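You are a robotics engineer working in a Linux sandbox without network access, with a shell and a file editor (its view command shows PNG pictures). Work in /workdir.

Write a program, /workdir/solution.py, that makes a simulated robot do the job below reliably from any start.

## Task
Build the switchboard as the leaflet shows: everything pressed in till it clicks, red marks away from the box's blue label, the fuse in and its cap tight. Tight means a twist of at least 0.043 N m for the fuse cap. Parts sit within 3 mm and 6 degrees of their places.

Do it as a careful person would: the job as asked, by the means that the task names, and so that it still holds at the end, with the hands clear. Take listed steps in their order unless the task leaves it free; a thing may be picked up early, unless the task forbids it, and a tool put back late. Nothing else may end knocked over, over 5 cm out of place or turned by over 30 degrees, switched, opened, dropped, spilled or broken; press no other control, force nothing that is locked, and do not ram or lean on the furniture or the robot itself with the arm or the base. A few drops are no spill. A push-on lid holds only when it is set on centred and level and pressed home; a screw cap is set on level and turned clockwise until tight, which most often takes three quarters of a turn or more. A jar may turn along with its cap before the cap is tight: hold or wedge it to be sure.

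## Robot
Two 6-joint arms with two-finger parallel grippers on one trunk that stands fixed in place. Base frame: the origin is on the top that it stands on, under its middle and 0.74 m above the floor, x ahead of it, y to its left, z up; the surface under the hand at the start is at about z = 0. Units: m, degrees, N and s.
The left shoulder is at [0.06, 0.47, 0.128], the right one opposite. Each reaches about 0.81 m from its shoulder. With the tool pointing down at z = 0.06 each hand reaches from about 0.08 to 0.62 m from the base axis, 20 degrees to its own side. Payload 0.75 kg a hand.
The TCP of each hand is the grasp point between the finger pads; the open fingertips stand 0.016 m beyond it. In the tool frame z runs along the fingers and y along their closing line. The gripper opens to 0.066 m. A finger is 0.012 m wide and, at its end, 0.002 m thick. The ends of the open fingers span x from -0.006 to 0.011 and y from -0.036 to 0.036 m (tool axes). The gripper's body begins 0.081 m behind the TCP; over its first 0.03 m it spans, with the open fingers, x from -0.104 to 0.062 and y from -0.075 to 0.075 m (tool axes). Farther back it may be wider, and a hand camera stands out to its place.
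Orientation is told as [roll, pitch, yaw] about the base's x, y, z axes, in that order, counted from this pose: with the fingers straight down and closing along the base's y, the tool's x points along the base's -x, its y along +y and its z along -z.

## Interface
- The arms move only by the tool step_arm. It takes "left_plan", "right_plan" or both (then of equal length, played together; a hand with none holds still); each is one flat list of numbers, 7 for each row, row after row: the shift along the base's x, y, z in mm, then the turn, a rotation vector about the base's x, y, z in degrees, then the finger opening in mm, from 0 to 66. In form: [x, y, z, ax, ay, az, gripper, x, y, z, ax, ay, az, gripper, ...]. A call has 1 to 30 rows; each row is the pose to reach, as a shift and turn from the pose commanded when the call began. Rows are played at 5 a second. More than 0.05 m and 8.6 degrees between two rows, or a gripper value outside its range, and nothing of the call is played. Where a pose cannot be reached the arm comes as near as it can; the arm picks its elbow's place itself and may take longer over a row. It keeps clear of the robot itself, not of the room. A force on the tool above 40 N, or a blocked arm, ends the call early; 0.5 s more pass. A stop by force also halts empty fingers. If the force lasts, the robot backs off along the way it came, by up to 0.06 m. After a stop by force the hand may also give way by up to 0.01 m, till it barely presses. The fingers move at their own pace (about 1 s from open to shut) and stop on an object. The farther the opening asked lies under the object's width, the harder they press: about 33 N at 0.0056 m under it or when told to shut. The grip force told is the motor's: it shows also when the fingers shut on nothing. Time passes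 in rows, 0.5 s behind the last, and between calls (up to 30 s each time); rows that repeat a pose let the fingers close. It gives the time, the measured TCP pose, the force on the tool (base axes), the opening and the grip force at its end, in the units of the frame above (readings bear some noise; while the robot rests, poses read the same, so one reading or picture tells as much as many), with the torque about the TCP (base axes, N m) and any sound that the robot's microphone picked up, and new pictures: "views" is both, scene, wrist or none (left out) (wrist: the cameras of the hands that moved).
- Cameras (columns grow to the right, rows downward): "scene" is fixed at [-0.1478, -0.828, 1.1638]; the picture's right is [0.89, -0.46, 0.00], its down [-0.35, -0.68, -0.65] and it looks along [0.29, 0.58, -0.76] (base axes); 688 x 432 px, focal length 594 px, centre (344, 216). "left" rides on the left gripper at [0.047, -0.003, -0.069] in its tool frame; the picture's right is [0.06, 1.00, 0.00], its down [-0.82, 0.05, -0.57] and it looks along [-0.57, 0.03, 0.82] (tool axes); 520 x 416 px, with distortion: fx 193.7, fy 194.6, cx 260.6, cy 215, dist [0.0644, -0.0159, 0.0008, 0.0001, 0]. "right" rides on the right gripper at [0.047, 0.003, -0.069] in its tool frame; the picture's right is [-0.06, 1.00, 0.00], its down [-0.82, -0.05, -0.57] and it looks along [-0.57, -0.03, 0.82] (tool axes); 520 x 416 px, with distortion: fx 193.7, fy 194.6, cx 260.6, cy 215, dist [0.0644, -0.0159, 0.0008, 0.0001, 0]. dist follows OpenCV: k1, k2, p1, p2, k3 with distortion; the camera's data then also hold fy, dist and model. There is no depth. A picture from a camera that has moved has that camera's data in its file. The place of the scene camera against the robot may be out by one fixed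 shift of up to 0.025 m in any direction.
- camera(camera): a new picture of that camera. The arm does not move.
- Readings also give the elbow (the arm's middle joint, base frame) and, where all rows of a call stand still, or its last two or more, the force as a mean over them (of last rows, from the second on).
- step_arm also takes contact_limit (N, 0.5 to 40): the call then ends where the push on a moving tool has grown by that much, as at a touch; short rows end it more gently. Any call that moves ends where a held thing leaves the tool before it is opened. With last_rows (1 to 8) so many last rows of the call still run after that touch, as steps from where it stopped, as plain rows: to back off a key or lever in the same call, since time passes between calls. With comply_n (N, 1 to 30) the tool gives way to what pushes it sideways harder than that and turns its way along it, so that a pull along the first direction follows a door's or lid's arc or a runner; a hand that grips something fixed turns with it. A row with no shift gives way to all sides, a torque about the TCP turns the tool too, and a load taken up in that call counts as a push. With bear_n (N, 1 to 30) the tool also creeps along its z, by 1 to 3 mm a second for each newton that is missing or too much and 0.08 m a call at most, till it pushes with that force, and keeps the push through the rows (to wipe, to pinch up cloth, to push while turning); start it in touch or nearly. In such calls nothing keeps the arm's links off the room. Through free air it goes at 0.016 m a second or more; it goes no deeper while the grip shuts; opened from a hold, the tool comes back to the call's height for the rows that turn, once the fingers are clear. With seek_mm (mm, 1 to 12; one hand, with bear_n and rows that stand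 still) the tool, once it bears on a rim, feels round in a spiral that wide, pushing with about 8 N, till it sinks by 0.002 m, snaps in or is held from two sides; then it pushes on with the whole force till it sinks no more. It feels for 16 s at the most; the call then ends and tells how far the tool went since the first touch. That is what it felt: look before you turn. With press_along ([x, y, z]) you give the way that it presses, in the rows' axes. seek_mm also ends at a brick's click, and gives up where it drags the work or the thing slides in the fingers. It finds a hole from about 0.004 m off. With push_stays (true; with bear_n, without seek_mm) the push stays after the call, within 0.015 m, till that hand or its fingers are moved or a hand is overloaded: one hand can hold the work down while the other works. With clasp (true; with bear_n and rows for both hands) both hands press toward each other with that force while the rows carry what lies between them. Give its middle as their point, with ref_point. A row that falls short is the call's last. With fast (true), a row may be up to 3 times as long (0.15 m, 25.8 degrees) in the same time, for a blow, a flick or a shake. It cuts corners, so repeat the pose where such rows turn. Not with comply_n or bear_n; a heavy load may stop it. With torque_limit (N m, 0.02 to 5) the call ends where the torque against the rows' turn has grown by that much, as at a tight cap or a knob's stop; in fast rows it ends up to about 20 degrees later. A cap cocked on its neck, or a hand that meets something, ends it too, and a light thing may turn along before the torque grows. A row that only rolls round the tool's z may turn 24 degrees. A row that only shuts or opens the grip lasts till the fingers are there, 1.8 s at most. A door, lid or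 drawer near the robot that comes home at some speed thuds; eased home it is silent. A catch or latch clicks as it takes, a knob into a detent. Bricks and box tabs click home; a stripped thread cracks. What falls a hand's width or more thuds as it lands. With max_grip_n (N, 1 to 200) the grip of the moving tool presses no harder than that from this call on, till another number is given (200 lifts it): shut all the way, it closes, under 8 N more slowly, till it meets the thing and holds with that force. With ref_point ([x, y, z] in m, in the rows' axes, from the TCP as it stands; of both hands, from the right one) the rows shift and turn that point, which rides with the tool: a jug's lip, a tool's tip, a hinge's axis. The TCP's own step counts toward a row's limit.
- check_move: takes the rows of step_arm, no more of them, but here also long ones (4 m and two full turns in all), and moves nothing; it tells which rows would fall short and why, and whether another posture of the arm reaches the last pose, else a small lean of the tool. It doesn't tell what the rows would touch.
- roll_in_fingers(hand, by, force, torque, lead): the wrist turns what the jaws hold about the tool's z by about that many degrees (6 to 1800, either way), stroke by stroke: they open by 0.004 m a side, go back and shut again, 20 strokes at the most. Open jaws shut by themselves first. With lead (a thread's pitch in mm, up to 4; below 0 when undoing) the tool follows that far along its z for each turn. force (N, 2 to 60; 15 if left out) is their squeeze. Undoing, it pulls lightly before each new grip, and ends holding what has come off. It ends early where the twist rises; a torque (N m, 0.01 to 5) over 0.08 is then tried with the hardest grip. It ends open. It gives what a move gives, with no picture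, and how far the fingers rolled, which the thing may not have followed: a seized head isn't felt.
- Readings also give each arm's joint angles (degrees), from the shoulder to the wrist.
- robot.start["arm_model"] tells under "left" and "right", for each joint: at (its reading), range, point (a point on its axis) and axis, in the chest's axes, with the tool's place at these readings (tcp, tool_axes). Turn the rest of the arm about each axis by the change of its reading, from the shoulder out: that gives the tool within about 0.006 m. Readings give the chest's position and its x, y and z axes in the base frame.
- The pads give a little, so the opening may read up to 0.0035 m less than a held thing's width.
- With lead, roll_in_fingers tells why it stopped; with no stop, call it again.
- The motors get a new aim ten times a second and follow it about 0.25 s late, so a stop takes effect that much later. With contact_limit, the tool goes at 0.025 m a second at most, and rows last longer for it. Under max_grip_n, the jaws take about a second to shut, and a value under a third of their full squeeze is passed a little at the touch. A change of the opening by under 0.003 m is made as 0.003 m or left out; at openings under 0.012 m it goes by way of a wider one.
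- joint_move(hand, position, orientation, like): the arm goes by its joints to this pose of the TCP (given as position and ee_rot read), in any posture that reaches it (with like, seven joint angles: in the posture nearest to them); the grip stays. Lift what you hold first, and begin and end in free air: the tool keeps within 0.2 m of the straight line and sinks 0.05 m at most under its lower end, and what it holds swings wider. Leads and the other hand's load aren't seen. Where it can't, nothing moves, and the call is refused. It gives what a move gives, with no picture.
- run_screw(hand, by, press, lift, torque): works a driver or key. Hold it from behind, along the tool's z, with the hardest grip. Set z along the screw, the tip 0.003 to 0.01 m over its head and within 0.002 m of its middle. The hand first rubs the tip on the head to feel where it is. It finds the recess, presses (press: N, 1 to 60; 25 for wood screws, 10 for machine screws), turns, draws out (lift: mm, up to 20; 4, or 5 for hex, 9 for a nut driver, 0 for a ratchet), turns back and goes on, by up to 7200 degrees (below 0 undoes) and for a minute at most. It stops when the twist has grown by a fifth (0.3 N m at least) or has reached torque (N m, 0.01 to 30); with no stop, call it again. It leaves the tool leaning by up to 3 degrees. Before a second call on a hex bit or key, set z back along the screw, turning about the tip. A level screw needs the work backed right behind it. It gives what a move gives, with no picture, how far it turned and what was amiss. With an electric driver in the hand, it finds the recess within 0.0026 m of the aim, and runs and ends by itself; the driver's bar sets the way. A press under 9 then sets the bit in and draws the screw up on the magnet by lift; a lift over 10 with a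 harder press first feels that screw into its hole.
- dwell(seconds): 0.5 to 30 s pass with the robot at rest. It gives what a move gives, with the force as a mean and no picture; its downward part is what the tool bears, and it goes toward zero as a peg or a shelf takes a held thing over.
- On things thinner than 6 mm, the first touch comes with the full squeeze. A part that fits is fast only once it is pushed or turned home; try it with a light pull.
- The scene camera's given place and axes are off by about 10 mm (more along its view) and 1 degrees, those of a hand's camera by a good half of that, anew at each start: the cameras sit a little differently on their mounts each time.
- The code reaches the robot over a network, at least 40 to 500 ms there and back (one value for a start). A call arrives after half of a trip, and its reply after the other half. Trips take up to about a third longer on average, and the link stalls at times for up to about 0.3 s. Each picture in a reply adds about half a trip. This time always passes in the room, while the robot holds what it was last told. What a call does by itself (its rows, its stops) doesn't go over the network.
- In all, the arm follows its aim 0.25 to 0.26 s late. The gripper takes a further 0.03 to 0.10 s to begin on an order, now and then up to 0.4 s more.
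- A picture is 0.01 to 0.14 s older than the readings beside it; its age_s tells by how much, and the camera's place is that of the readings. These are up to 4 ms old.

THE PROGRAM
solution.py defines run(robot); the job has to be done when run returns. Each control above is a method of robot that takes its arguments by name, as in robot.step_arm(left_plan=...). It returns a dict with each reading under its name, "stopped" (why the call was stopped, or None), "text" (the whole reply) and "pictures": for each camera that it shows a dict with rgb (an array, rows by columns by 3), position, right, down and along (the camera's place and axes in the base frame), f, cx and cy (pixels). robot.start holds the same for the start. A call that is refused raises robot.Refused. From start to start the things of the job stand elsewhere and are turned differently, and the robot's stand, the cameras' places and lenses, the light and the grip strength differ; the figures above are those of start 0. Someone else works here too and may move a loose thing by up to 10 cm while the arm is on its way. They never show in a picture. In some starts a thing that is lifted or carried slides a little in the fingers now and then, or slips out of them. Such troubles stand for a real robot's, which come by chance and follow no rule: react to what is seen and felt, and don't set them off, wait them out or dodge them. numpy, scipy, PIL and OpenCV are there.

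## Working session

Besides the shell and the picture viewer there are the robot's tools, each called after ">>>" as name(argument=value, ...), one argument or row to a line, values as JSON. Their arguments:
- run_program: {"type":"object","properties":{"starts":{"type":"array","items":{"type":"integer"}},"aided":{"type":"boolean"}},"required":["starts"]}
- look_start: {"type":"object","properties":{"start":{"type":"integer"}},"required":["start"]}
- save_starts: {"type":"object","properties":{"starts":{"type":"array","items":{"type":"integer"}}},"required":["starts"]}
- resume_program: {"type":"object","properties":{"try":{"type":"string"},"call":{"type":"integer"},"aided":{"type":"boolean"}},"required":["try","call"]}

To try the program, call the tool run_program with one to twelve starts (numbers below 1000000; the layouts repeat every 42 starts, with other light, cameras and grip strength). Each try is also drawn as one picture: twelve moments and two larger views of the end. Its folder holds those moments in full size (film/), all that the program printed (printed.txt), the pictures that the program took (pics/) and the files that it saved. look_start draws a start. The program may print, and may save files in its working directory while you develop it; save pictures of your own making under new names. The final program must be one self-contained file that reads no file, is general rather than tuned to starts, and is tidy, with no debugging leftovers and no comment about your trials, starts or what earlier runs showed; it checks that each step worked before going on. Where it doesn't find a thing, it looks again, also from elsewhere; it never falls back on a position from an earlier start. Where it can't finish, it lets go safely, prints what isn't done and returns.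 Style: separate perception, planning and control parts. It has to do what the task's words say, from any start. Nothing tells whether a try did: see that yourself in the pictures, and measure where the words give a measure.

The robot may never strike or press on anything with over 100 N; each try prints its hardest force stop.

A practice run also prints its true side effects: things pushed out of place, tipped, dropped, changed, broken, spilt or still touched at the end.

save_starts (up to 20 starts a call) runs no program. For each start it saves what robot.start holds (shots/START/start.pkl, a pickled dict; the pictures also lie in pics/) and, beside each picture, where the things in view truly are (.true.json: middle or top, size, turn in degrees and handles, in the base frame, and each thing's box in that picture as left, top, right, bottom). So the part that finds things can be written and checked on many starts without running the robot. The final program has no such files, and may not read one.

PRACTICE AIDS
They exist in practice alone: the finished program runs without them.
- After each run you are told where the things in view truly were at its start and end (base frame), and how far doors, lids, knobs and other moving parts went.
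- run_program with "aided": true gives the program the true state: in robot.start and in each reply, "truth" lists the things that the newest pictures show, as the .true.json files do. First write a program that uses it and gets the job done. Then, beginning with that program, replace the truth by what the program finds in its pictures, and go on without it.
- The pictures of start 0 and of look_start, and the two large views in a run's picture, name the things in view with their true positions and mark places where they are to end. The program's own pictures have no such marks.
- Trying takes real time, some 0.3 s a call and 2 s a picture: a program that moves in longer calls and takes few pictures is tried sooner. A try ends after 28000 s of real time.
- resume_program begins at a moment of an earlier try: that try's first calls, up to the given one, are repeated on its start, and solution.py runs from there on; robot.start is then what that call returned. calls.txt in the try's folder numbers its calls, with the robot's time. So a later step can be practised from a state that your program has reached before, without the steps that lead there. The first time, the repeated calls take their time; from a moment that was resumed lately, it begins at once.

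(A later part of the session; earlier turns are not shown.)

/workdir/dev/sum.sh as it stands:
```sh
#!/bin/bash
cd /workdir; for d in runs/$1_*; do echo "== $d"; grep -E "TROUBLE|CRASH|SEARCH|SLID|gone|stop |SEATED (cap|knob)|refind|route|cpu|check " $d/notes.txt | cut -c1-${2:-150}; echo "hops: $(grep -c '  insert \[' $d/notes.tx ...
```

```bash
cd /workdir; cat src/35_world.py
```

```text
# ======================================================================================================
# Perception: the map of the things, and the arms' errors
# ======================================================================================================

def spread(shifts, turns):
    """A covariance from standard deviations in mm and degrees."""
    return np.diag(np.r_[np.broadcast_to(shifts, 3), np.broadcast_to(turns, 3) * DEG] ** 2.0)


def turned(covariance, rotation):
    """A covariance in its parent's axes, told in those of a frame that is turned so."""
    both_parts = np.kron(np.eye(2), rotation[:3, :3].T)
    return both_parts @ covariance @ both_parts.T


# An arm's errors: its joints' zeros, the flex of joints 2 to 5, the pose of its base and that of its hand.
ARM_DOUBT = np.r_[np.array([1.2, 1.2, 1, 2.2, 2.2, 3, 0.12, 0.12, 0.4, 0.4]) * DEG,
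                  5, 5, 4, np.full(3, 0.9 * DEG), 0.8, 0.5, 0.8, np.full(3, 0.3 * DEG)]
ARM_DRIFT = np.r_[np.array([0.01, 0.01, 0.01, 0.02, 0.02, 0.02]) * DEG, np.zeros(4), 0.05, 0.05, 0.05, np.zeros(9)]
HAND_OFFSET = np.array([0.9, 0, 0.6, 0, -0.2 * DEG, 0])
PICTURE_NOISE = spread(0.15, 0.07)
SLIDE = spread((4, 0.7, 4), (2, 10, 2))

# Kinds that share an outline, and into how many turns about its axis such a part fits it.
LOOKALIKES = {kind: (kinds, turns) for kinds, turns in ((NARROW, 2), (WIDE, 4), (('knob',), 18), (('box',), 2))
              for kind in kinds}
# What a patch of colour may be: its classes, its height, its least and greatest area, and the kinds.
CLUES = [((WHITE,), 22, 110, 4200, ('fuse holder', 'regulator')), ((WARM,), 10, 500, 3800, ('frame', 'block')),
         ((DARK, SLATE, RED), 12, 170, 1300, ('knob', 'fuse cap')), ((WHITE,), 4, 50, 330, ('fuse',))]


class Thing:
    """A part. Its pose is told from its parent: the table (None), another thing, or a hand."""

    def __init__(self, kind, cells):
        self.kind, self.cells = kind, cells
        self.pose, self.parent, self.seen_in, self.best_fit = np.eye(4), None, None, 0.0
        kinds, turns = LOOKALIKES.get(kind, ((kind,), 1))
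        self.kinds, self.votes = kinds, np.zeros((len(kinds), turns))

    @property
    def shape(self):
        return SHAPES[self.kind]

    @property
    def kind_margin(self):
        best = np.sort(self.votes.max(1))
        return best[-1] - best[-2] if len(best) > 1 else np.inf

    @property
    def turn_margin(self):
        votes = self.votes[self.kinds.index(self.kind)]
        return np.inf if self.shape.turns > 1 else votes[0] - votes[len(votes) // 4 or 1:len(votes) * 3 // 4 + 1].max()

    @property
    def certainty(self):
        return min(self.kind_margin, self.turn_margin)


class World:
    """One Kalman filter over the arms' errors and the things' poses, fed by the hand cameras."""

    def __init__(self):
        count = len(ARM_DOUBT)
        self.errors = {hand: np.r_[np.zeros(count - 6), HAND_OFFSET] for hand in HANDS}
        self.arm_cells = {hand: np.arange(count) + count * k for k, hand in enumerate(HANDS)}
        self.covariance = np.diag(np.tile(ARM_DOUBT, 2) ** 2)
        self.mounts, self.things, self.box = dict(CAMERA_MOUNT), [], None
        self.last_loss, self.riddles, self.fuse_in_block = None, [], True

    def hand_pose(self, hand, joints, errors=None):
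        """Where the hand truly is at these joint readings."""
        errors = self.errors[hand] if errors is None else errors
        flex = np.zeros(errors.shape[:-1] + (6,))
        flex[..., 1:5] = errors[..., 6:10]
        pose = chain(hand, joints + errors[..., :6] + flex * gravity_load(hand, joints))[0]
        return self._base(hand, errors) @ pose @ twist(errors[..., 16:])

    def joints_for(self, hand, poses):
        """The joint readings at which the hand is truly at these poses."""
        errors = self.errors[hand]
        joints = solve_joints(hand, inverse(self._base(hand, errors)) @ poses @ inverse(twist(errors[16:]))) - errors[:6]
        return joints - np.r_[0, errors[6:10], 0] * gravity_load(hand, joints)

    @staticmethod
    def _base(hand, errors):
        return shift(SHOULDER[hand]) @ twist(errors[..., 10:16]) @ shift(-SHOULDER[hand])

    def camera(self, view):
        return self.hand_pose(view.hand, view.joints) @ self.mounts[view.hand]

    def pose_of(self, thing):
        """The pose on the table of a thing that isn't held."""
        return thing.pose if thing.parent is None else self.pose_of(thing.parent) @ thing.pose

    def standing(self):
        return [thing for thing in self.things if thing.parent not in HANDS]

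    def add(self, kind, pose, covariance=None, parent=None):
        taken = {thing.cells[0] for thing in self.things}
        first = next(cell for cell in itertools.count(2 * len(ARM_DOUBT), 6) if cell not in taken)
        self.covariance = np.pad(self.covariance, (0, max(0, first + 6 - len(self.covariance))))
        thing = Thing(kind, np.arange(first, first + 6))
        self.things.append(thing)
        self.put(thing, pose, covariance, parent)
        return thing

    def put(self, thing, pose, covariance=None, parent=None):
        """Starts a thing's pose anew. The covariance is in the parent's axes; by default it lies on the table."""
        if covariance is None:
            covariance = spread((25, 25, 0.25), (0.4, 0.4, 25))
        thing.pose, thing.parent = pose, parent
        self.covariance[thing.cells] = self.covariance[:, thing.cells] = 0
        self.loosen(thing, covariance)

    def loosen(self, thing, covariance):
        free = np.r_[np.ones(5), 1 if thing.shape.turns < 12 else 0.01]
        self.covariance[np.ix_(thing.cells, thing.cells)] += turned(covariance, thing.pose) * np.outer(free, free)

    def remove(self, thing):
        self.things = [other for other in self.things if thing not in (other, other.parent)]

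    def lose(self, thing, place):
        self.remove(thing)
        self.last_loss = place * (1, 1, 0)

    def forget_certainty(self):
        """Keeps the estimates but not the trust in them, so that the first pictures can be weighed again."""
        self.covariance[:] = 0
        for cells in self.arm_cells.values():
            self.covariance[cells, cells] = ARM_DOUBT ** 2
        self.put(self.box, self.box.pose, spread((25, 25, 0.05), (0.03, 0.03, 10)))

    def in_camera(self, view, thing):
        if thing.parent == view.hand:
            return inverse(self.mounts[view.hand]) @ thing.pose
        return inverse(self.camera(view)) @ self.pose_of(thing)

    def scene(self, view, without=()):
        """The things and the robot's footings as (shape, pose in the camera's frame) pairs."""
        back = inverse(self.camera(view))
        return [(thing.shape, self.in_camera(view, thing) if thing.parent == view.hand else back @ self.pose_of(thing))
                for thing in self.things if thing not in without and thing.parent in (view.hand, None, *self.things)
                ] + [(shape, back @ pose) for shape, pose in FOOTINGS]

    def _sensitivity(self, view, thing, seen):
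        """How a thing's pose in the camera's frame goes with the filter's state, and the noise beside that."""
        slope = np.zeros((6, len(self.covariance)))
        slope[:, thing.cells] = np.eye(6)
        distance = norm(apply(seen, thing.shape.middle))
        blur, sight = distance / view.focal[0], unit(apply(seen, thing.shape.middle)) @ seen[:3, :3]
        noise = spread(0.05 + 0.15 * blur, (0.04 + 0.25 * blur) / thing.shape.radius / DEG)
        noise[:3, :3] += np.outer(sight, sight) * (0.25 * blur * distance / thing.shape.radius) ** 2
        if thing.parent not in HANDS:
            if thing.parent is not None:
                slope[:, thing.parent.cells] = adjoint(inverse(thing.pose))
            errors = self.errors[view.hand]
            nudged = self.hand_pose(view.hand, view.joints, errors + 1e-5 * np.eye(len(errors)))
            moves = untwist(inverse(self.hand_pose(view.hand, view.joints)) @ nudged).T / 1e-5
            lever = adjoint(inverse(self.mounts[view.hand] @ seen))
            slope[:, self.arm_cells[view.hand]] = -lever @ moves
            noise += lever @ PICTURE_NOISE @ lever.T
        return slope, noise

    def _correct(self, view, thing, fit):
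        expected = self.in_camera(view, thing)
        slope, noise = self._sensitivity(view, thing, expected)
        shared = self.covariance @ slope.T
        gain = np.linalg.inv(np.eye(6) + fit.information @ (slope @ shared + noise))
        change = shared @ gain @ (fit.information @ untwist(inverse(expected) @ fit.pose) + fit.pull)
        self.covariance -= shared @ gain @ fit.information @ shared.T
        self.covariance = (self.covariance + self.covariance.T) / 2
        for hand, cells in self.arm_cells.items():
            self.errors[hand] = self.errors[hand] + change[cells]
        for other in self.things:
            other.pose = other.pose @ twist(change[other.cells])
        thing.seen_in, thing.best_fit = view, max(thing.best_fit, fit.score)

    def _vote(self, view, thing, fit, others):
        """Weighs the kinds and turns that a thing may have, and takes over the best."""
        turns = thing.votes.shape[1]
        if thing.votes.size == 1 or thing.certainty > 150:
            return
        spins = planar(0, 0, np.arange(turns) * 2 * np.pi / turns)
        variants = [(SHAPES[kind], fit.pose @ spin) for kind in thing.kinds for spin in spins]
        thing.votes += variant_support(view, variants, others).reshape(thing.votes.shape)
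        now = thing.votes[thing.kinds.index(thing.kind), 0]
        kind, spin = np.unravel_index(thing.votes.argmax(), thing.votes.shape)
        if thing.votes.max() > now + 0.5 and thing.parent is None:
            thing.kind, thing.votes = thing.kinds[kind], np.roll(thing.votes, -spin, 1)
            thing.pose = thing.pose @ spins[spin]
            change = adjoint(inverse(spins[spin]))
            self.covariance[thing.cells] = change @ self.covariance[thing.cells]
            self.covariance[:, thing.cells] = self.covariance[:, thing.cells] @ change.T
            return spins[spin]

    def measure(self, view, thing, guess=None, search=None):
        """Fits a thing where it is expected, or at a guess. Where that holds, the filter learns from it."""
        others, up = self.scene(view, [thing]), self.camera(view)[2, :3]
        if guess is None:
            guess = self.in_camera(view, thing)
        if search is None:
            slope, noise = self._sensitivity(view, thing, guess)
            search = slope @ self.covariance @ slope.T + 2 * noise
        fit = EdgeFit(view, thing.shape, guess, search, others, up)
        if fit.score > 0.3:
            spin = self._vote(view, thing, fit, others) if thing.parent is None else None
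            if spin is not None:
                nearby = turned(spread(1, (1, 1, 8 if thing.kind == 'knob' else 1)), np.eye(3))
                fit = EdgeFit(view, thing.shape, fit.pose @ spin, nearby, others, up)
        likeness = Likeness(view, thing.shape, fit.pose, others)
        found = (fit.score > 0.45 and likeness.inside > 0.12 and fit.score + likeness.inside / 2 > 0.8
                 and fit.length > (12 if thing.kind == 'fuse' else 25))
        note('   measure', thing.kind, found, 'score', fit.score, 'len', int(fit.length), 'in', likeness.inside, 'shown', likeness.shown, 'd', untwist(inverse(self.in_camera(view, thing)) @ fit.pose) / [1, 1, 1, DEG, DEG, DEG]) if VERBOSE or not found else 0  #D
        if found:
            self._correct(view, thing, fit)
        return found

    def measure_contents(self, view):
        """Measures the parts in the box that are in view. Tells whether most are where they should be."""
        parts = [part for part in self.things if part.parent is self.box
                 and Likeness(view, part.shape, self.in_camera(view, part), self.scene(view, [part])).shown > 0.2]
        return sum(self.measure(view, part) for part in parts) > max(len(parts) / 2, 1)

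    def track(self, view, thing):
        """Measures a held part. It is taken to have slid only where that fits the picture clearly better."""
        self.loosen(thing, spread(0.1, 0.1))
        guess, others, up = self.in_camera(view, thing), self.scene(view, [thing]), self.camera(view)[2, :3]
        known, slide = self.covariance[np.ix_(thing.cells, thing.cells)], turned(SLIDE, thing.pose)
        still, *slid = (EdgeFit(view, thing.shape, guess, known + scale * slide, others, up) for scale in (0, 0.1, 1))
        best = max(slid, key=lambda fit: fit.score)
        if best.score < max(still.score + 0.15, 0.72):
            return self.measure(view, thing)
        note('   SLID', thing.kind, still.score, best.score, mm(self.mounts[view.hand] @ best.pose @ inverse(thing.pose)))  #D
        self.loosen(thing, SLIDE)
        return self.measure(view, thing, best.pose, slide / 25)

    def prepare(self, view):
        view.hide_fingers(self.mounts[view.hand])
        cells = self.arm_cells[view.hand]
        self.covariance[cells, cells] += ARM_DRIFT ** 2

    def sweep(self, view, reach=420, thorough=False):
        """Checks all loose things in a picture, drops those that are gone and adds those that are new."""
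        doubted = []
        for thing in sorted(self.things, key=lambda thing: -thing.shape.radius):
            if thing.parent is not None or thing not in self.things:
                continue
            seen = self.in_camera(view, thing)
            if norm(seen[:3, 3]) > reach + 2 * thing.shape.radius or apply(seen, thing.shape.corners)[:, 2].max() < 50:
                continue
            likeness = Likeness(view, thing.shape, seen, self.scene(view, [thing]))
            if likeness.shown < {'box': 0.06, 'frame': 0.25}.get(thing.kind, 0.7) or self.measure(view, thing):
                continue
            if thing is self.box:
                continue
            if likeness.bare > 0.75:
                note('  gone', thing.kind, thing.pose[:3, 3])  #D
                self.lose(thing, thing.pose[:3, 3])
            else:
                doubted.append(thing)
        self.discover(view, doubted, reach, thorough)

    def unexplained(self, view, without=()):
        """The pixels' classes, with -1 where a known thing or a finger shows."""
        mask = np.zeros(view.labels.shape, np.uint8)
        for shape, pose in self.scene(view, without)[:-len(FOOTINGS)]:
            for corners in shape.solids:
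                corners = apply(pose, corners)
                if corners[:, 2].min() > 10:
                    cv2.fillConvexPoly(mask, cv2.convexHull(np.rint(view.project(corners)).astype(np.int32)), 1)
        return np.where((cv2.dilate(mask, np.ones((5, 5), np.uint8)) > 0) | view.hidden, -1, view.labels)

    def patches(self, view, labels, classes, height, reach):
        """The patches of these classes on the table: each one's middle, area, share of table round it, and
        whether it is cut off by a finger or the picture's edge."""
        camera, out_of_sight = self.camera(view), np.pad(view.hidden[2:-2, 2:-2], 2, constant_values=True)
        mask = cv2.morphologyEx(np.isin(labels, classes).astype(np.uint8), cv2.MORPH_OPEN, np.ones((2, 2), np.uint8))
        numbers = ndimage.label(mask)[0]
        for number, area in enumerate(ndimage.find_objects(numbers), 1):
            area = tuple(slice(max(part.start - 6, 0), part.stop + 6) for part in area)
            patch = numbers[area] == number
            if patch.sum() < 25:
                continue
            rays = view.rays(np.argwhere(patch)[:, ::-1] + (area[1].start, area[0].start)) @ camera[:3, :3].T
            depth = (camera[2, 3] - height) / np.maximum(-rays[:, 2], 0.05)
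            middle = np.average(camera[:3, 3] + rays * depth[:, None], axis=0, weights=depth ** 3)
            ring = labels[area][ndimage.binary_dilation(patch, iterations=5) & ~patch]
            cut = out_of_sight[area][ndimage.binary_dilation(patch, iterations=2)].sum() > 8
            distance = norm(middle - camera[:3, 3])
            if distance < min(reach, 2.2 * (camera[2, 3] - height)) and -90 < middle[0] < 740:
                yield middle, (depth ** 3).sum() / (camera[2, 3] - height) / view.focal.prod(), np.mean(ring <= TABLE), cut

    def discover(self, view, doubted, reach, thorough):
        labels = self.unexplained(view, doubted)
        for classes, height, least, most, kinds in CLUES[:None if thorough else -1]:
            for seed, area, free, cut in list(self.patches(view, labels, classes, height, reach)):
                if not least < area < most or free < 0.25 or min(norm(seed[:2] - base) - r for base, r in FEET) < 0:
                    continue
                self.riddles.append(seed)
                if cut and 'frame' not in kinds:
                    continue
                camera = self.camera(view)
                options = [match_template(view, labels, camera, SHAPES[kind], rest, seed, 8 + SHAPES[kind].radius / 2)
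                           + (kind,) for kind in kinds for rest in likely_rests(kind, thorough)]
                options.sort(key=lambda option: -option[0])
                for worth, pose, kind in options[:2]:
                    if worth > max(0.5 * least, 0.75 * options[0][0]) and self._adopt(view, kind, pose, doubted):
                        labels = self.unexplained(view, doubted)
                        break

    def _adopt(self, view, kind, pose, doubted):
        """Takes a guessed thing into the map if its edges and colours bear it out."""
        camera, shape, others = self.camera(view), SHAPES[kind], self.scene(view, doubted)
        search = turned(spread((2.5, 2.5, 1.5), (0.7, 0.7, 170 / shape.radius)), pose)
        fit = EdgeFit(view, shape, inverse(camera) @ pose, search, others, camera[2, :3])
        likeness = Likeness(view, shape, fit.pose, others)
        middle = apply(camera @ fit.pose, shape.middle)
        clashes = [thing for thing in self.standing() if thing.kind != 'frame' != kind
                   and thing.shape.distance(apply(inverse(self.pose_of(thing)), middle)) < 3
                   or thing.kind == 'frame' == kind and norm(self.pose_of(thing)[:3, 3] - middle) < 40]
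        good = (fit.score > 0.5 and likeness.inside > 0.55 and fit.score + likeness.inside > 1.3
                and likeness.around > 0.6 and likeness.shown > (0.55 if kind == 'frame' else 0.85))
        note('  adopt?', kind, good, middle.round(), 'score', fit.score, 'in', likeness.inside, 'around', likeness.around, 'shown', likeness.shown, len(clashes)) if VERBOSE or good else 0  #D
        if not good or any(thing not in doubted for thing in clashes):
            return False
        for thing in clashes:
            self.remove(thing)
        thing = self.add(kind, pose)
        if not self.measure(view, thing, fit.pose, search / 4):
            self.remove(thing)
            return False
        if kind == 'block' and self.fuse_in_block:
            self.add('fuse', FUSE_IN_BLOCK, spread(0.5, 1.5), thing)
        return True

    def open_riddles(self):
        """The places where patches were seen that no known thing explains, those seen most often first."""
        seeds, places = np.reshape(self.riddles, (-1, 3)), []
        for thing in self.standing():
            seeds = seeds[thing.shape.distance(apply(inverse(self.pose_of(thing)), seeds)) > 12]
        while len(seeds):
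            near = norm(seeds[:, None] - seeds) < 20
            group = near[near.sum(1).argmax()]
            places.append(seeds[group].mean(0))
            seeds = seeds[norm(seeds - places[-1]) > 45]
        return places

    def refind_box(self, view):
        """Looks for the box, with all that is in it, round where it was."""
        parts = [thing for thing in self.things if self.box in (thing, thing.parent)]
        camera, before = self.camera(view), self.box.pose
        shape = Shape([(paint, apply(inverse(before) @ self.pose_of(part), corners)) for part in parts
                       for paint, corners in zip(part.shape.paints, part.shape.solids)], [], spacing=3.0)
        labels = np.where(view.hidden, -1, view.labels)
        pose = match_template(view, labels, camera, shape, np.eye(4), before[:3, 3], 110)[1]
        pose = pose @ planar(0, 0, np.pi * (pose[:3, 0] @ before[:3, 0] < 0))
        fit = EdgeFit(view, shape, inverse(camera) @ pose, spread((5, 5, 3), (1, 1, 3)), [], camera[2, :3])
        note('  refind', fit.score, mm(inverse(before) @ pose))  #D
        if fit.score < 0.55:
            return False
        self.put(self.box, pose, spread((15, 15, 0.05), (0.03, 0.03, 8)))
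        for thing in self.things:
            if thing.parent is None and thing is not self.box and self.box.shape.distance(apply(inverse(pose), thing.pose[:3, 3])) < 5:
                self.remove(thing)
        return self.measure(view, self.box, fit.pose, spread(1, 0.5))

    def find_box(self, view):
        """The best fit of the box to the greatest patch of its plate's colour, as (worth, pose), or None."""
        labels = np.where(view.hidden, -1, view.labels)
        patches = [patch for patch in self.patches(view, labels, (SLATE,), PLATE_TOP, 600)
                   if 4000 < patch[1] < 35000 and 60 < patch[0][0] < 600]
        if patches:
            seed = max(patches, key=lambda patch: patch[1])[0]
            return match_template(view, labels, self.camera(view), SHAPES['box'], np.eye(4), seed, 50)

    def fix_box(self, view, pose):
        """Fits the box from a rough pose in this picture. Neighbouring fits are tried, as its slots repeat."""
        camera, shape = self.camera(view), SHAPES['box']
        others = self.scene(view, [thing for thing in self.things if self.box in (thing, thing.parent)])
        search = spread((5, 5, 8), (3, 3, 3))
        fits = [EdgeFit(view, shape, inverse(camera) @ pose @ planar(x, 0, yaw), search, others, camera[2, :3])
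                for x, yaw in ((0, 0), (-12, 0), (12, 0), (0, np.pi))[:3 if self.box else 4]]
        best = max(fits, key=lambda fit: fit.score)
        note('  fix_box', [round(float(f.score), 2) for f in fits])  #D
        if best.score < 0.55:
            return False
        if self.box is None:
            flat = camera @ best.pose
            self.box = self.add('box', planar(*flat[:2, 3], heading(flat[:, 0])), spread((40, 40, 0.05), (0.03, 0.03, 15)))
        return self.measure(view, self.box, best.pose, spread(1, 0.5))


FEET = [(np.zeros(2), 55)] + [(SHOULDER[hand][:2], 100) for hand in HANDS]


def likely_rests(kind, thorough):
    """The ways of resting that look different: those in which parts are laid out, or all."""
    rests = SHAPES[kind].rests
    if kind == 'fuse':
        return rests[1:]
    if len(rests) == 6:
        return [rests[k] for k in ((0, 1, 3, 5) if thorough else (0, 1) if kind in NARROW else (0,))]
    return rests[:2 if thorough else 1]


def learn_world(world, views):
    """Finds the box, learns the arms' errors from it, and then maps the other things."""
    for view in views:
        world.prepare(view)
    guesses = [(*guess, view) for view in views for guess in [world.find_box(view)] if guess]
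    guesses.sort(key=lambda guess: -guess[0])
    good = []
    for worth, pose, view in guesses:
        if world.box is not None:
            if sum(other.hand == view.hand for other in good) > 1:
                pose = world.box.pose
            else:
                pose = world.find_box(view)[1]
                pose = pose @ planar(0, 0, np.pi * (pose[:3, 0] @ world.box.pose[:3, 0] < 0))
                if norm(pose[:3, 3] - world.box.pose[:3, 3]) > 110 or pose[:3, 0] @ world.box.pose[:3, 0] < 0.9:
                    continue
        if worth > 6000 and world.fix_box(view, pose):
            good.append(view)
    if {view.hand for view in good} != set(HANDS):
        return False
    seen = [world.in_camera(view, world.box) for view in good]
    world.forget_certainty()
    for view, guess in zip(good, seen):
        world.measure(view, world.box, guess, spread(2, 1))
    return True
```

```bash
cd /workdir; dev/sum.sh 034 170 | grep -v "route\|check " | cut -c1-200 | head -150
```

```text
== runs/034_start140
[619 p147]    SLID bell push 0.66 0.82 [-0.46 -0.61 -0.22 -0.66  3.53 -0.32]
[670 p155]    SLID regulator 0.55 0.85 [  1.79   0.06   1.17   1.36 -16.39   0.95]
[777 p178]    SLID frame 0.63 0.90 [ 0.09 -0.4  -0.83 -0.13  0.5  -0.21]
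[827 p186]    SLID knob 0.69 0.90 [-0.95 -0.17  0.15 -0.53  5.41  0.42]
[836 p187]   SEATED knob knob True [-0.66 -0.01  0.38  0.09 -0.46  0.23]
[1034 p211]   SEATED cap 728 True [-0.01  0.15 -0.59 -0.1  -0.    0.  ]
[1037 p211] cpu 103.81
hops: 14 fails: 11
== runs/034_start149
[278 p72]   gone socket [ 243.32 -369.91    0.02]
[278 p72] TROUBLE the socket is not where or what it seemed
[279 p72]   SEARCH [ 243.32 -369.91    0.  ] [[564.0, -5.0, 12.0], [612.0, -92.0, 12.0], [262.0, 474.0, 10.0], [397.0, 586.0, 10.0], [322.0, 2.0, 12.0], [247.0, -368.0, 2
[647 p147]    SLID bell push 0.74 0.91 [ 1.72  0.07 -1.65 -0.27 -6.61 -0.22]
[903 p185]    SLID knob 0.62 0.99 [-2.55  0.29  3.18  0.4   0.18 -0.24]
[909 p186]   SEATED knob knob True [-0.12 -0.02 -2.36 -0.01 -0.07  0.07]
[1723 p312]   SEATED cap 736 True [ 0.01 -0.02 -1.05 -0.06 -0.02 -0.  ]
[1725 p312] cpu 125.93
hops: 19 fails: 7
== runs/034_start164
[207 p61]   gone switch [262.36 303.     9.2 ]
[207 p61] TROUBLE the switch is not where or what it seemed
[754 p172]   SEATED knob knob True [-0.2  -0.18 -0.92  0.3  -0.35  0.26]
[993 p201]   SEATED cap 728 True [-0.11  0.11 -0.71  0.   -0.08  0.  ]
[995 p201] cpu 93.42
hops: 14 fails: 13
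== runs/034_start166
[113 p35] stop left left hand out of reach, approached as far as the arm can: row 6 (row 6: the arm would meet the robot's body; short by 0.004 m and 0.0 degrees)
[121 p35] stop left left hand out of reach, approached as far as the arm can: row 1 (row 1: the arm would meet the robot's body; short by 0.007 m and 1.0 degrees)
[121 p35] TROUBLE the left arm was stopped on its way
[612 p131]   gone switch [ 71.17 363.34   9.06]
[612 p131] TROUBLE the switch is not where or what it seemed
[613 p131]   SEARCH [ 71.17 363.34   0.  ] [[206.0, 12.0, 12.0], [468.0, 121.0, 22.0], [77.0, 335.0, 22.0], [472.0, 189.0, 22.0], [114.0, -245.0, 22.0], [65.0, 6.0, 12.0]
[708 p150]    SLID bell push 0.68 0.90 [-1.17 -0.31  1.73 -0.94 -1.24 -0.53]
[840 p178]    SLID frame 0.65 0.82 [-3.14  0.33 -2.07 -0.12  0.02 -0.04]
[842 p179]    SLID frame 0.57 0.73 [3.08 0.01 1.68 0.7  1.14 0.59]
[877 p183] stop left stops so far: 1, the hardest at 42 N | stopped in row 4 (left hand): the force on the tool passed its limit at 42 N (the readings are from after the 
[881 p184] TROUBLE a place to press is out of reach
[897 p185] TROUBLE a place to press is out of reach
[913 p186] TROUBLE a place to press is out of reach
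[930 p187] TROUBLE a place to press is out of reach
[966 p190] TROUBLE a place to press is out of reach
[966 p190] TROUBLE a place to press is out of reach
[966 p190] TROUBLE a place to press is out of reach
[966 p190] TROUBLE a place to press is out of reach
[969 p190] cpu 92.66
hops: 10 fails: 8
== runs/034_start175
[198 p60]    SLID switch 0.48 0.92 [-2.3   0.13 -0.27  0.14 -0.63  0.34]
[494 p118] stop left heard: thud | stopped in row 9 (left hand): the held thing left the tool; the commanded pose is now the measured one
[494 p118] TROUBLE the switch slipped out of the fingers
[494 p118]   SEARCH [108.99 167.27   0.  ] [[371.0, 555.0, 11.0], [145.0, 39.0, 12.0], [503.0, 128.0, 22.0], [558.0, -40.0, 14.0], [59.0, 8.0, 12.0], [552.0, 316.0, 12.0]
[510 p121] stop left left hand out of reach, approached as far as the arm can: row 2 (row 2: the arm would meet the robot's body; short by 0.007 m and 0.0 degrees)
[510 p121] TROUBLE the hand could not get down to the switch
[606 p139]    SLID bell push 0.57 0.80 [-0.75 -0.01  1.03 -0.39  1.87  0.03]
[653 p150]    SLID bell push 0.66 0.82 [-1.11 -0.25  0.25 -0.99  5.09 -0.37]
[878 p192]   SEATED knob knob True [ 0.23 -0.   -1.41  0.13  0.28 -0.21]
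[904 p198]    SLID fuse 0.69 0.99 [ 8.1   0.87  1.37  0.98 -7.49  0.07]
[938 p199]    SLID fuse 0.23 0.74 [ 1.46  0.67 -3.    0.7   5.47  0.13]
[947 p201] TROUBLE the fuse did not go into its place
[957 p201] TROUBLE no way was found to move the fuse
[957 p201]   SEARCH [116.41 -84.43   0.  ] [[371.0, 555.0, 11.0], [500.0, 166.0, 22.0], [145.0, 39.0, 12.0], [61.0, 8.0, 12.0], [556.0, -37.0, 15.0], [504.0, 10.0, 22.0],
[1192 p229]   SEATED cap 728 True [ 0.11 -0.04 -0.88  0.01  0.06 -0.  ]
[1195 p229] cpu 102.82
hops: 21 fails: 5
== runs/034_start201
[316 p82]    SLID socket 0.67 0.85 [-0.63 -0.07  0.29 -0.37  0.97 -0.14]
[342 p86]   gone fuse holder [253.39  56.06   9.05]
[342 p86] TROUBLE the fuse holder is not where or what it seemed
[358 p89]    SLID fuse holder 0.76 0.94 [ 0.75  0.08  1.37  0.27 -3.46 -0.01]
[477 p114]    SLID pilot light 0.05 0.89 [-0.47 -0.    3.63 -0.14  3.54 -0.05]
[751 p167]    SLID frame 0.22 0.81 [ 3.06 -1.42  0.49 -3.74 -8.51  0.  ]
[756 p168]    SLID frame 0.01 0.79 [  2.42   0.81  -0.38   2.03 -13.87   0.44]
[760 p170]    SLID frame 0.72 0.99 [-3.88  0.2  -2.47 -0.05  0.06  0.01]
[762 p171]    SLID frame 0.60 0.97 [-4.06  0.07 -2.44 -0.32 -0.13 -0.17]
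[764 p172]    SLID frame 0.36 0.87 [-4.85 -0.35 -0.46  0.21  0.07  0.1 ]
[827 p174] TROUBLE the frame did not go into its place
[833 p175]    SLID frame 0.17 0.79 [13.64  0.34  5.78  0.58 -3.81  0.35]
[852 p179] stop right heard: thud | stopped in row 8 (right hand): the held thing left the tool; the commanded pose is now the measured one
[852 p179] TROUBLE the frame slipped out of the fingers
[921 p191]   SEARCH [ 318.23 -170.85    0.  ] [[526.0, -30.0, 15.0], [252.0, -152.0, 13.0], [58.0, -10.0, 13.0], [277.0, -49.0, 14.0], [521.0, 52.0, 12.0], [132.0, -59.0,
[927 p193] TROUBLE the frame is not clearly seen
[940 p198]    SLID frame 0.53 0.89 [11.14 -1.74 -3.13 -0.2   0.69 -0.22]
[944 p200]    SLID frame 0.53 0.90 [ 2.2   0.51  2.74 -1.06  2.71 -0.89]
[946 p201]    SLID frame 0.35 0.83 [ 8.65 -0.9  -1.96  0.33 -2.19  1.1 ]
[1002 p202]    SLID frame 0.21 0.78 [ 5.9  -0.44  0.39  0.1   2.16  0.39]
[1013 p203] TROUBLE the frame did not go into its place
[1032 p206] TROUBLE the frame is not where or what it seemed
[1090 p219]    SLID knob 0.65 0.93 [-1.52  0.43  1.85  1.22  0.9  -1.43]
[1096 p220]   SEATED knob knob True [-0.01  0.06 -1.22  0.03  0.07 -0.1 ]
[1141 p232]    SLID fuse cap 0.00 1.00 [ 0.21 -0.01  2.11  0.02 -0.73 -0.08]
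[1802 p327]   SEATED cap 728 True [-0.05  0.03 -1.1  -0.06  0.07 -0.  ]
[1804 p327] cpu 153.00
hops: 26 fails: 31
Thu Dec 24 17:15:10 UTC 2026
```

```bash
cd /workdir; cat src/50_control.py src/60_job.py
```

```text
# ======================================================================================================
# Control
# ======================================================================================================

FRICTION_BAND = np.array([0.12, 0.58, 0.4, 0.12, 0.17, 0.18]) * DEG
SAG = np.array([0, 0.11, 0.11, 0.9, 0.6, 0]) * DEG
STIFFNESS = np.array([100, 360, 400, 60, 125, 15]) * 1000.0  # N mm per radian


class Arm:
    """Moves one arm by its joint readings, and makes up for the friction and sag of its joints."""

    def __init__(self, robot, hand):
        self.robot, self.hand, self.reply = robot, hand, robot.start
        self.jaws, self.lag, self.band = OPEN, np.zeros(6), FRICTION_BAND.copy()
        self.command, self.adrift = self.aim(self.joints, 0), False
        self.casts, self.clicks = [], 0

    def reading(self, name):
        return np.array(self.reply[f'{self.hand}_{name}'], float)

    @property
    def pose(self):
        rotation = Rotation.from_euler('xyz', self.reading('ee_rot'), degrees=True).as_matrix()
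        return rigid(rotation @ DOWN, 1000 * self.reading('position'))

    @property
    def joints(self):
        return solve_joints(self.hand, self.pose)

    @property
    def opening(self):
        return 1000 * float(self.reading('opening'))

    @property
    def force(self):
        return self.reading('wrist_force')

    @property
    def roll_torque(self):
        """The torque against a clockwise turn of the tool about its z, which only the last joint's friction blurs."""
        return -self.reading('torque') @ self.pose[:3, 2]

    def aim(self, joints, way):
        """The pose to command so that the joints, moving these ways, come to these angles."""
        load = gravity_load(self.hand, joints)
        band = self.band * np.maximum(1, load / 7.5)
        return chain(self.hand, joints - SAG * load + self.lag + way * band)[0]

    def rows(self, poses):
        turns = rotvec(poses[:, :3, :3] @ self.command[:3, :3].T) / DEG
        for last, this in zip(turns, turns[1:]):
            if norm(this - last) > norm(this - 360 * unit(this) - last):
                this -= 360 * unit(this)
        return np.c_[poses[:, :3, 3] - self.command[:3, 3], turns, np.full(len(poses), self.jaws)].ravel().tolist()

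    def play(self, poses, **options):
        """Commands these poses one after the other, and tells whether all of them were played."""
        rows, last = [], self.command
        for pose in poses:
            gap = untwist(inverse(last) @ pose)
            count = int(max(norm(gap[:3]) / 45, norm(gap[3:]) / (8.2 * DEG))) + 1
            rows.extend(blend(last, pose, np.arange(1, count + 1) / count))
            last = pose
        rows = np.array(rows)
        while len(rows):
            near = norm(rotvec(rows[:30, :3, :3] @ self.command[:3, :3].T)) < 150 * DEG
            count = len(near) if near.all() else near.argmin()
            self.reply = self.robot.step_arm(**{f'{self.hand}_plan': self.rows(rows[:count])}, **options)
            self.clicks += any(word in self.reply['text'] for word in ('snap', 'click'))
            note('    heard', extra(self.reply)) if 'heard' in self.reply['text'] else 0  #D
            if self.reply['stopped'] or 'out of reach' in self.reply['text']:
                note('stop', self.hand, extra(self.reply))  #D
                self.command, self.adrift = self.aim(self.joints, 0), True
                return False
            self.command, rows = rows[count - 1], rows[count:]
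        return True

    def follow(self, path, **options):
        """Takes the joints along a path of angles, and leaves them at rest in the middle of their friction.

        What they fall short by teaches their lag or, after a stop, where the robot's command stands.
        """
        path, before = np.array(path), self.joints
        steps = np.diff(np.vstack([before, path]), axis=0)
        ways = np.sign(steps) * (np.abs(steps) > 0.03 * DEG / len(path))
        poses = list(self.aim(path, ways))
        if not self.play(poses + [poses[-1]] * 2 + [self.aim(path[-1], 0)], **options):
            return False
        if self.adrift:
            self.command, self.adrift = self.aim(self.joints, 0), False
            return True
        short = np.clip(path[-1] - self.joints, -1.5 * DEG, 1.5 * DEG)
        self.lag += 0.3 * short * np.abs(ways[-1])
        self.band = np.clip(self.band + 0.1 * short * ways[-1] * (0.3, 1, 1, 0, 0, 0),
                            0.7 * FRICTION_BAND, 1.5 * FRICTION_BAND)
        return True

    def press(self, joints, way, force=np.zeros(3)):
        """Aims the joints at these angles and, through their springs, adds a force at the fingertips."""
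        moves = apply(chain(self.hand, joints + 1e-6 * np.eye(6))[0], TIP) - apply(chain(self.hand, joints)[0], TIP)
        pose = self.aim(joints + moves @ force / 1e-6 / STIFFNESS, way)
        return self.play([blend(self.command, pose, 0.5), pose, pose, pose])

    def set_jaws(self, opening, **options):
        self.jaws = float(np.clip(opening, 0, OPEN))
        self.play([self.command] * 2, **options)

    def view(self):
        self.play([self.command], views='wrist')
        view = View(self.reply['pictures'][self.hand], self.hand, self.joints, self.opening, self.casts)
        self.casts = (self.casts + [view.cast])[:18]
        return view
# ======================================================================================================
# The job
# ======================================================================================================

SURE = 60
HALF_TURNS, ANY_TURN = (planar(0, 0, np.arange(0, 360, step) * DEG) for step in (180, 30))
PRESS_FORCES = (10, 15, 20, 24, 28, 32, 35, 35)
PRESS_SPOTS = {'switch': (0, 0, 33.5), 'fuse holder': (0, 0, 35.2), 'pilot light': (0, 0, 32), 'bell push': (0, 0, 33.3),
               'regulator': (0, -9, FACE_HEIGHT), 'socket': (0, 0, FACE_HEIGHT)}


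class Job:
    """The leaflet's steps, each tried again where it goes wrong."""

    def __init__(self, robot):
        self.worker = Worker(robot)
        self.world, self.planner = self.worker.world, self.worker.planner
        self.fitted, self.twists, self.earlier_clicks = {}, [], 0

    def candidates(self, kind):
        """The loose parts that seem to be of this kind, or else those that may be."""
        parts = [thing for thing in self.world.things if kind in thing.kinds and thing not in self.fitted.values()]
        right = [part for part in parts if part.kind == kind and part.kind_margin > SURE / 3]
        return right or [part for part in parts if part.kind_margin < SURE]

    def choose(self, kind):
        """A loose part that is surely of this kind."""
        worker = self.worker
        for _ in range(20):
            if not self.candidates(kind) and not worker.search(lambda: self.candidates(kind)):
                break
            part = min(self.candidates(kind), key=lambda part: (part.parent is None, -part.certainty))
            if part.certainty < SURE and part.parent is None:
                worker.inspect(part, SURE)
            if part.kind == kind and part.certainty > SURE / 2 and part in self.world.things:
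                return part
            if part in self.world.things and part.certainty < SURE / 2:
                worker.bring(part)
        raise Trouble(f'no {kind} was found')

    def settle(self, part, pose, doubt):
        """Finds how high a part sits in the box, which is thought to be at a pose. Tells whether it was seen."""
        worker, world = self.worker, self.world
        world.put(part, pose, spread((0.3, 0.3, doubt), 0.5), world.box)
        return world.measure(worker.look_at_box(worker.busy), part)

    def leave(self, name, *guesses):
        """Lets go of the load in the box, and makes sure that it is there."""
        self.fitted[name] = self.worker.load
        self.worker.release(8)
        self.world.put(self.fitted[name], guesses[0][0], spread(1, 1), self.world.box)
        self.worker.rise(self.worker.busy, 25)
        self.verify(name, *guesses)

    def verify(self, name, *guesses):
        """Makes sure that a part is in the box, at one of these (pose, doubt) pairs."""
        part, tried = self.fitted[name], []
        while not any(self.settle(part, *guess) for guess in guesses):
            middle = apply(self.world.pose_of(part), part.shape.high * Z)
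            if len(tried) > 1 or not self.worker.look_at(middle, tried, without=[part]):
                self.forget(name)

    def forget(self, name):
        part = self.fitted.pop(name)
        self.world.lose(part, self.world.pose_of(part)[:3, 3])
        raise Trouble(f'the {part.kind} is not where it was left')

    def fit_module(self, number):
        kind, seat = SLOTS[number]
        worker, world = self.worker, self.world
        if number not in self.fitted:
            part = self.choose(kind)
            spins = HALF_TURNS[:part.shape.turns]
            goals = np.array([shift(height * Z) @ seat @ spin for height in (5, 9, 13) for spin in spins])
            goal = worker.bring(part, world.box, goals, np.repeat([0, 0.7, 2], len(spins)))
            stop = goal[2, 3] - seat[2, 3]
            height = worker.insert(world.box, goal, BODY_HEIGHT - stop, (10, 12, 14, 17, 20, 20))
            note('  let go at', height + stop)  #D
            self.leave(number, (shift(height * Z) @ goal, 4), (shift((1 - stop) * Z) @ goal, 1.5))
            note('  rest', mm(inverse(seat) @ part.pose))  #D
        self.press_home(number, seat @ planar(0, 0, np.pi * (self.fitted[number].pose[0, 0] < 0)), [PRESS_SPOTS[kind]] * 3)

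    def clicked(self):
        return self.worker.clicks() > self.earlier_clicks

    def press_home(self, name, seat, spots):
        """Presses a part on these spots till it clicks. Unless it does so, or sits flush after all, it counts as loose."""
        part = self.fitted[name]
        for spot in spots:
            if not self.clicked():
                self.worker.push_home(part, spot, part.pose[2, 3] - seat[2, 3] + 1, PRESS_FORCES)
                seen = self.settle(part, seat, 1.5) or self.settle(part, shift(5 * Z) @ seat, 4)
                note('  pushed', part.kind, seen, self.clicked(), mm(inverse(seat) @ part.pose))  #D
        if not self.clicked() and part.pose[2, 3] - seat[2, 3] > 1.5:
            del self.fitted[name]
            raise Trouble(f'the {part.kind} did not click')
        note('  SEATED', name, part.kind, self.clicked(), mm(inverse(seat) @ part.pose))  #D
        self.world.put(part, seat, spread(0.2, 0.3), self.world.box)

    def press_on(self, name, kind, host, seats, entry, spots):
        """Sets a frame or the knob on and presses it home, in the grip or else with the fingertips."""
        worker, world = self.worker, self.world
        in_box = inverse(world.box.pose) @ world.pose_of(host)
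        if name not in self.fitted:
            goal = worker.bring(self.choose(kind), host, seats, np.zeros(len(seats)))
            worker.insert(host, goal, entry, (8, 10), 1.3)
            if not self.clicked():
                worker.bear(worker.busy, worker.hand_for(host, goal), PRESS_FORCES)
            self.leave(name, (in_box @ goal, 1.5))
        self.press_home(name, max(in_box @ seats, key=lambda seat: seat[:3, 0] @ self.fitted[name].pose[:3, 0]), spots)

    def fit_frame(self, number):
        spots = [(0, 26, 8), (0, -26, 8), (71, 0, 8), (-71, 0, 8)]
        self.press_on(f'frame {number}', 'frame', self.world.box, FRAME_SEATS[number] @ HALF_TURNS, 9, spots)

    def fit_knob(self):
        self.press_on('knob', 'knob', self.fitted[REGULATOR], FACE_SEAT[None], SHAFT_TOP - FACE_HEIGHT, [(0, 0, 16)] * 2)

    def fit_fuse(self):
        worker, world, holder = self.worker, self.world, self.fitted[HOLDER]
        if 'fuse' in self.fitted:
            return self.verify('fuse', (holder.pose @ FUSE_SEAT, 1))
        part = self.choose('fuse')
        ends = np.array([np.eye(4), rigid(turn(np.pi * Y), 32 * Z)])
        goals = (shift(2 * Z) @ FUSE_SEAT @ ANY_TURN[:, None] @ ends).reshape(-1, 4, 4)
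        goal = worker.bring(part, holder, goals, np.zeros(len(goals)))
        if goal[2, 2] < 0:
            goal = goal @ ends[1]
            world.put(part, part.pose @ ends[1], IN_HAND, part.parent)
        worker.insert(holder, goal, NECK_TOP - goal[2, 3], lead_in=1.8)
        self.leave('fuse', (holder.pose @ FUSE_SEAT, 1))
        note('  SEATED fuse', mm(inverse(holder.pose @ FUSE_SEAT) @ part.pose))  #D

    def plan_stroke(self, grips, hands):
        """The hand for a stroke of the cap, its first pose in the holder's frame, and the number of steps."""
        holder = self.fitted[HOLDER]
        inside = [self.fitted[name] for name in (HOLDER, 'fuse', 'cap') if name in self.fitted]
        hand, poses = self.planner.stroke(self.world.pose_of(holder) @ CAP_ON_NECK, grips, hands, inside)
        note('  stroke', hand, len(poses) * 8, poses[0][:3, 2])  #D
        return hand, CAP_ON_NECK @ poses[0], len(poses) - 1

    def seat_cap(self):
        """Sets the cap on its neck and keeps hold of it. Tells by how many steps it can be turned in that grip."""
        worker, holder, cap = self.worker, self.fitted[HOLDER], self.choose('fuse cap')
        worker.bring(cap, holder, CAP_ON_NECK @ ANY_TURN, np.zeros(len(ANY_TURN)))
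        hand, grip, steps = self.plan_stroke([inverse(cap.pose)], [cap.parent])
        goal = shift(-Z) @ grip @ cap.pose
        worker.travel(hand, shift(HOVER * Z) @ worker.hand_for(holder, goal))
        worker.look(hand)
        worker.insert(holder, goal, 13, lead_in=1.8)
        self.fitted['cap'], self.twists, worker.load = cap, [], None
        self.world.put(cap, holder.pose @ CAP_ON_NECK, spread(0.5, 1), self.world.box)
        return steps

    def regrip_cap(self):
        hand, grip, steps = self.plan_stroke(TURNING_GRIPS, HANDS)
        if not self.worker.grip_cap(self.fitted[HOLDER], grip, hand):
            self.worker.leave_cap()
            self.forget('cap')
        return steps

    def fit_cap(self):
        worker, holder, tight = self.worker, self.fitted[HOLDER], False
        while not tight:
            if len(self.twists) * TURNING_STEP > 6 * 2 * np.pi:
                raise Trouble('the cap does not get tight')
            steps = self.regrip_cap() if 'cap' in self.fitted else self.seat_cap()
            try:
                tight = worker.turn_cap(self.world.pose_of(holder)[:3, 3], steps, self.twists)
            finally:
                worker.leave_cap()
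        seen = self.settle(self.fitted['cap'], holder.pose @ FACE_SEAT, 1.5)
        note('  SEATED cap', len(self.twists) * 8, seen, mm(inverse(holder.pose @ FACE_SEAT) @ self.fitted['cap'].pose))  #D

    def persist(self, step):
        """Tries a step till it works. Gives None then, or else the last trouble."""
        self.earlier_clicks, last = self.worker.clicks(), None
        for _ in range(8):
            try:
                if last:
                    self.worker.recover()
                step()
                return None
            except self.worker.troubles as trouble:
                note('TROUBLE', trouble)  #D
                last = trouble
        return last

    def steps(self):
        """The leaflet's steps, each with its name."""
        yield 'finding the parts', self.worker.survey
        for number, (kind, _) in enumerate(SLOTS):
            yield f'module {number + 1} ({kind})', functools.partial(self.fit_module, number)
        for number in range(len(FRAME_SEATS)):
            yield f'cover frame {number + 1}', functools.partial(self.fit_frame, number)
        yield from (('knob', self.fit_knob), ('fuse', self.fit_fuse), ('fuse cap', self.fit_cap))

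    def work(self, steps):
        """Takes the steps in their order, as far as they work, and leaves the hands clear."""
        for done, (_, step) in enumerate(steps):
            trouble = self.persist(step)
            if trouble:
                print(f'Stopped: {trouble}. Not done:', ', '.join(name for name, _ in steps[done:]))
                break
            checkpoint(str(len(steps) - done - 1), self)  #D
        self.worker.withdraw()


def run(robot):
    job = Job(robot)
    job.work(list(job.steps()))
```

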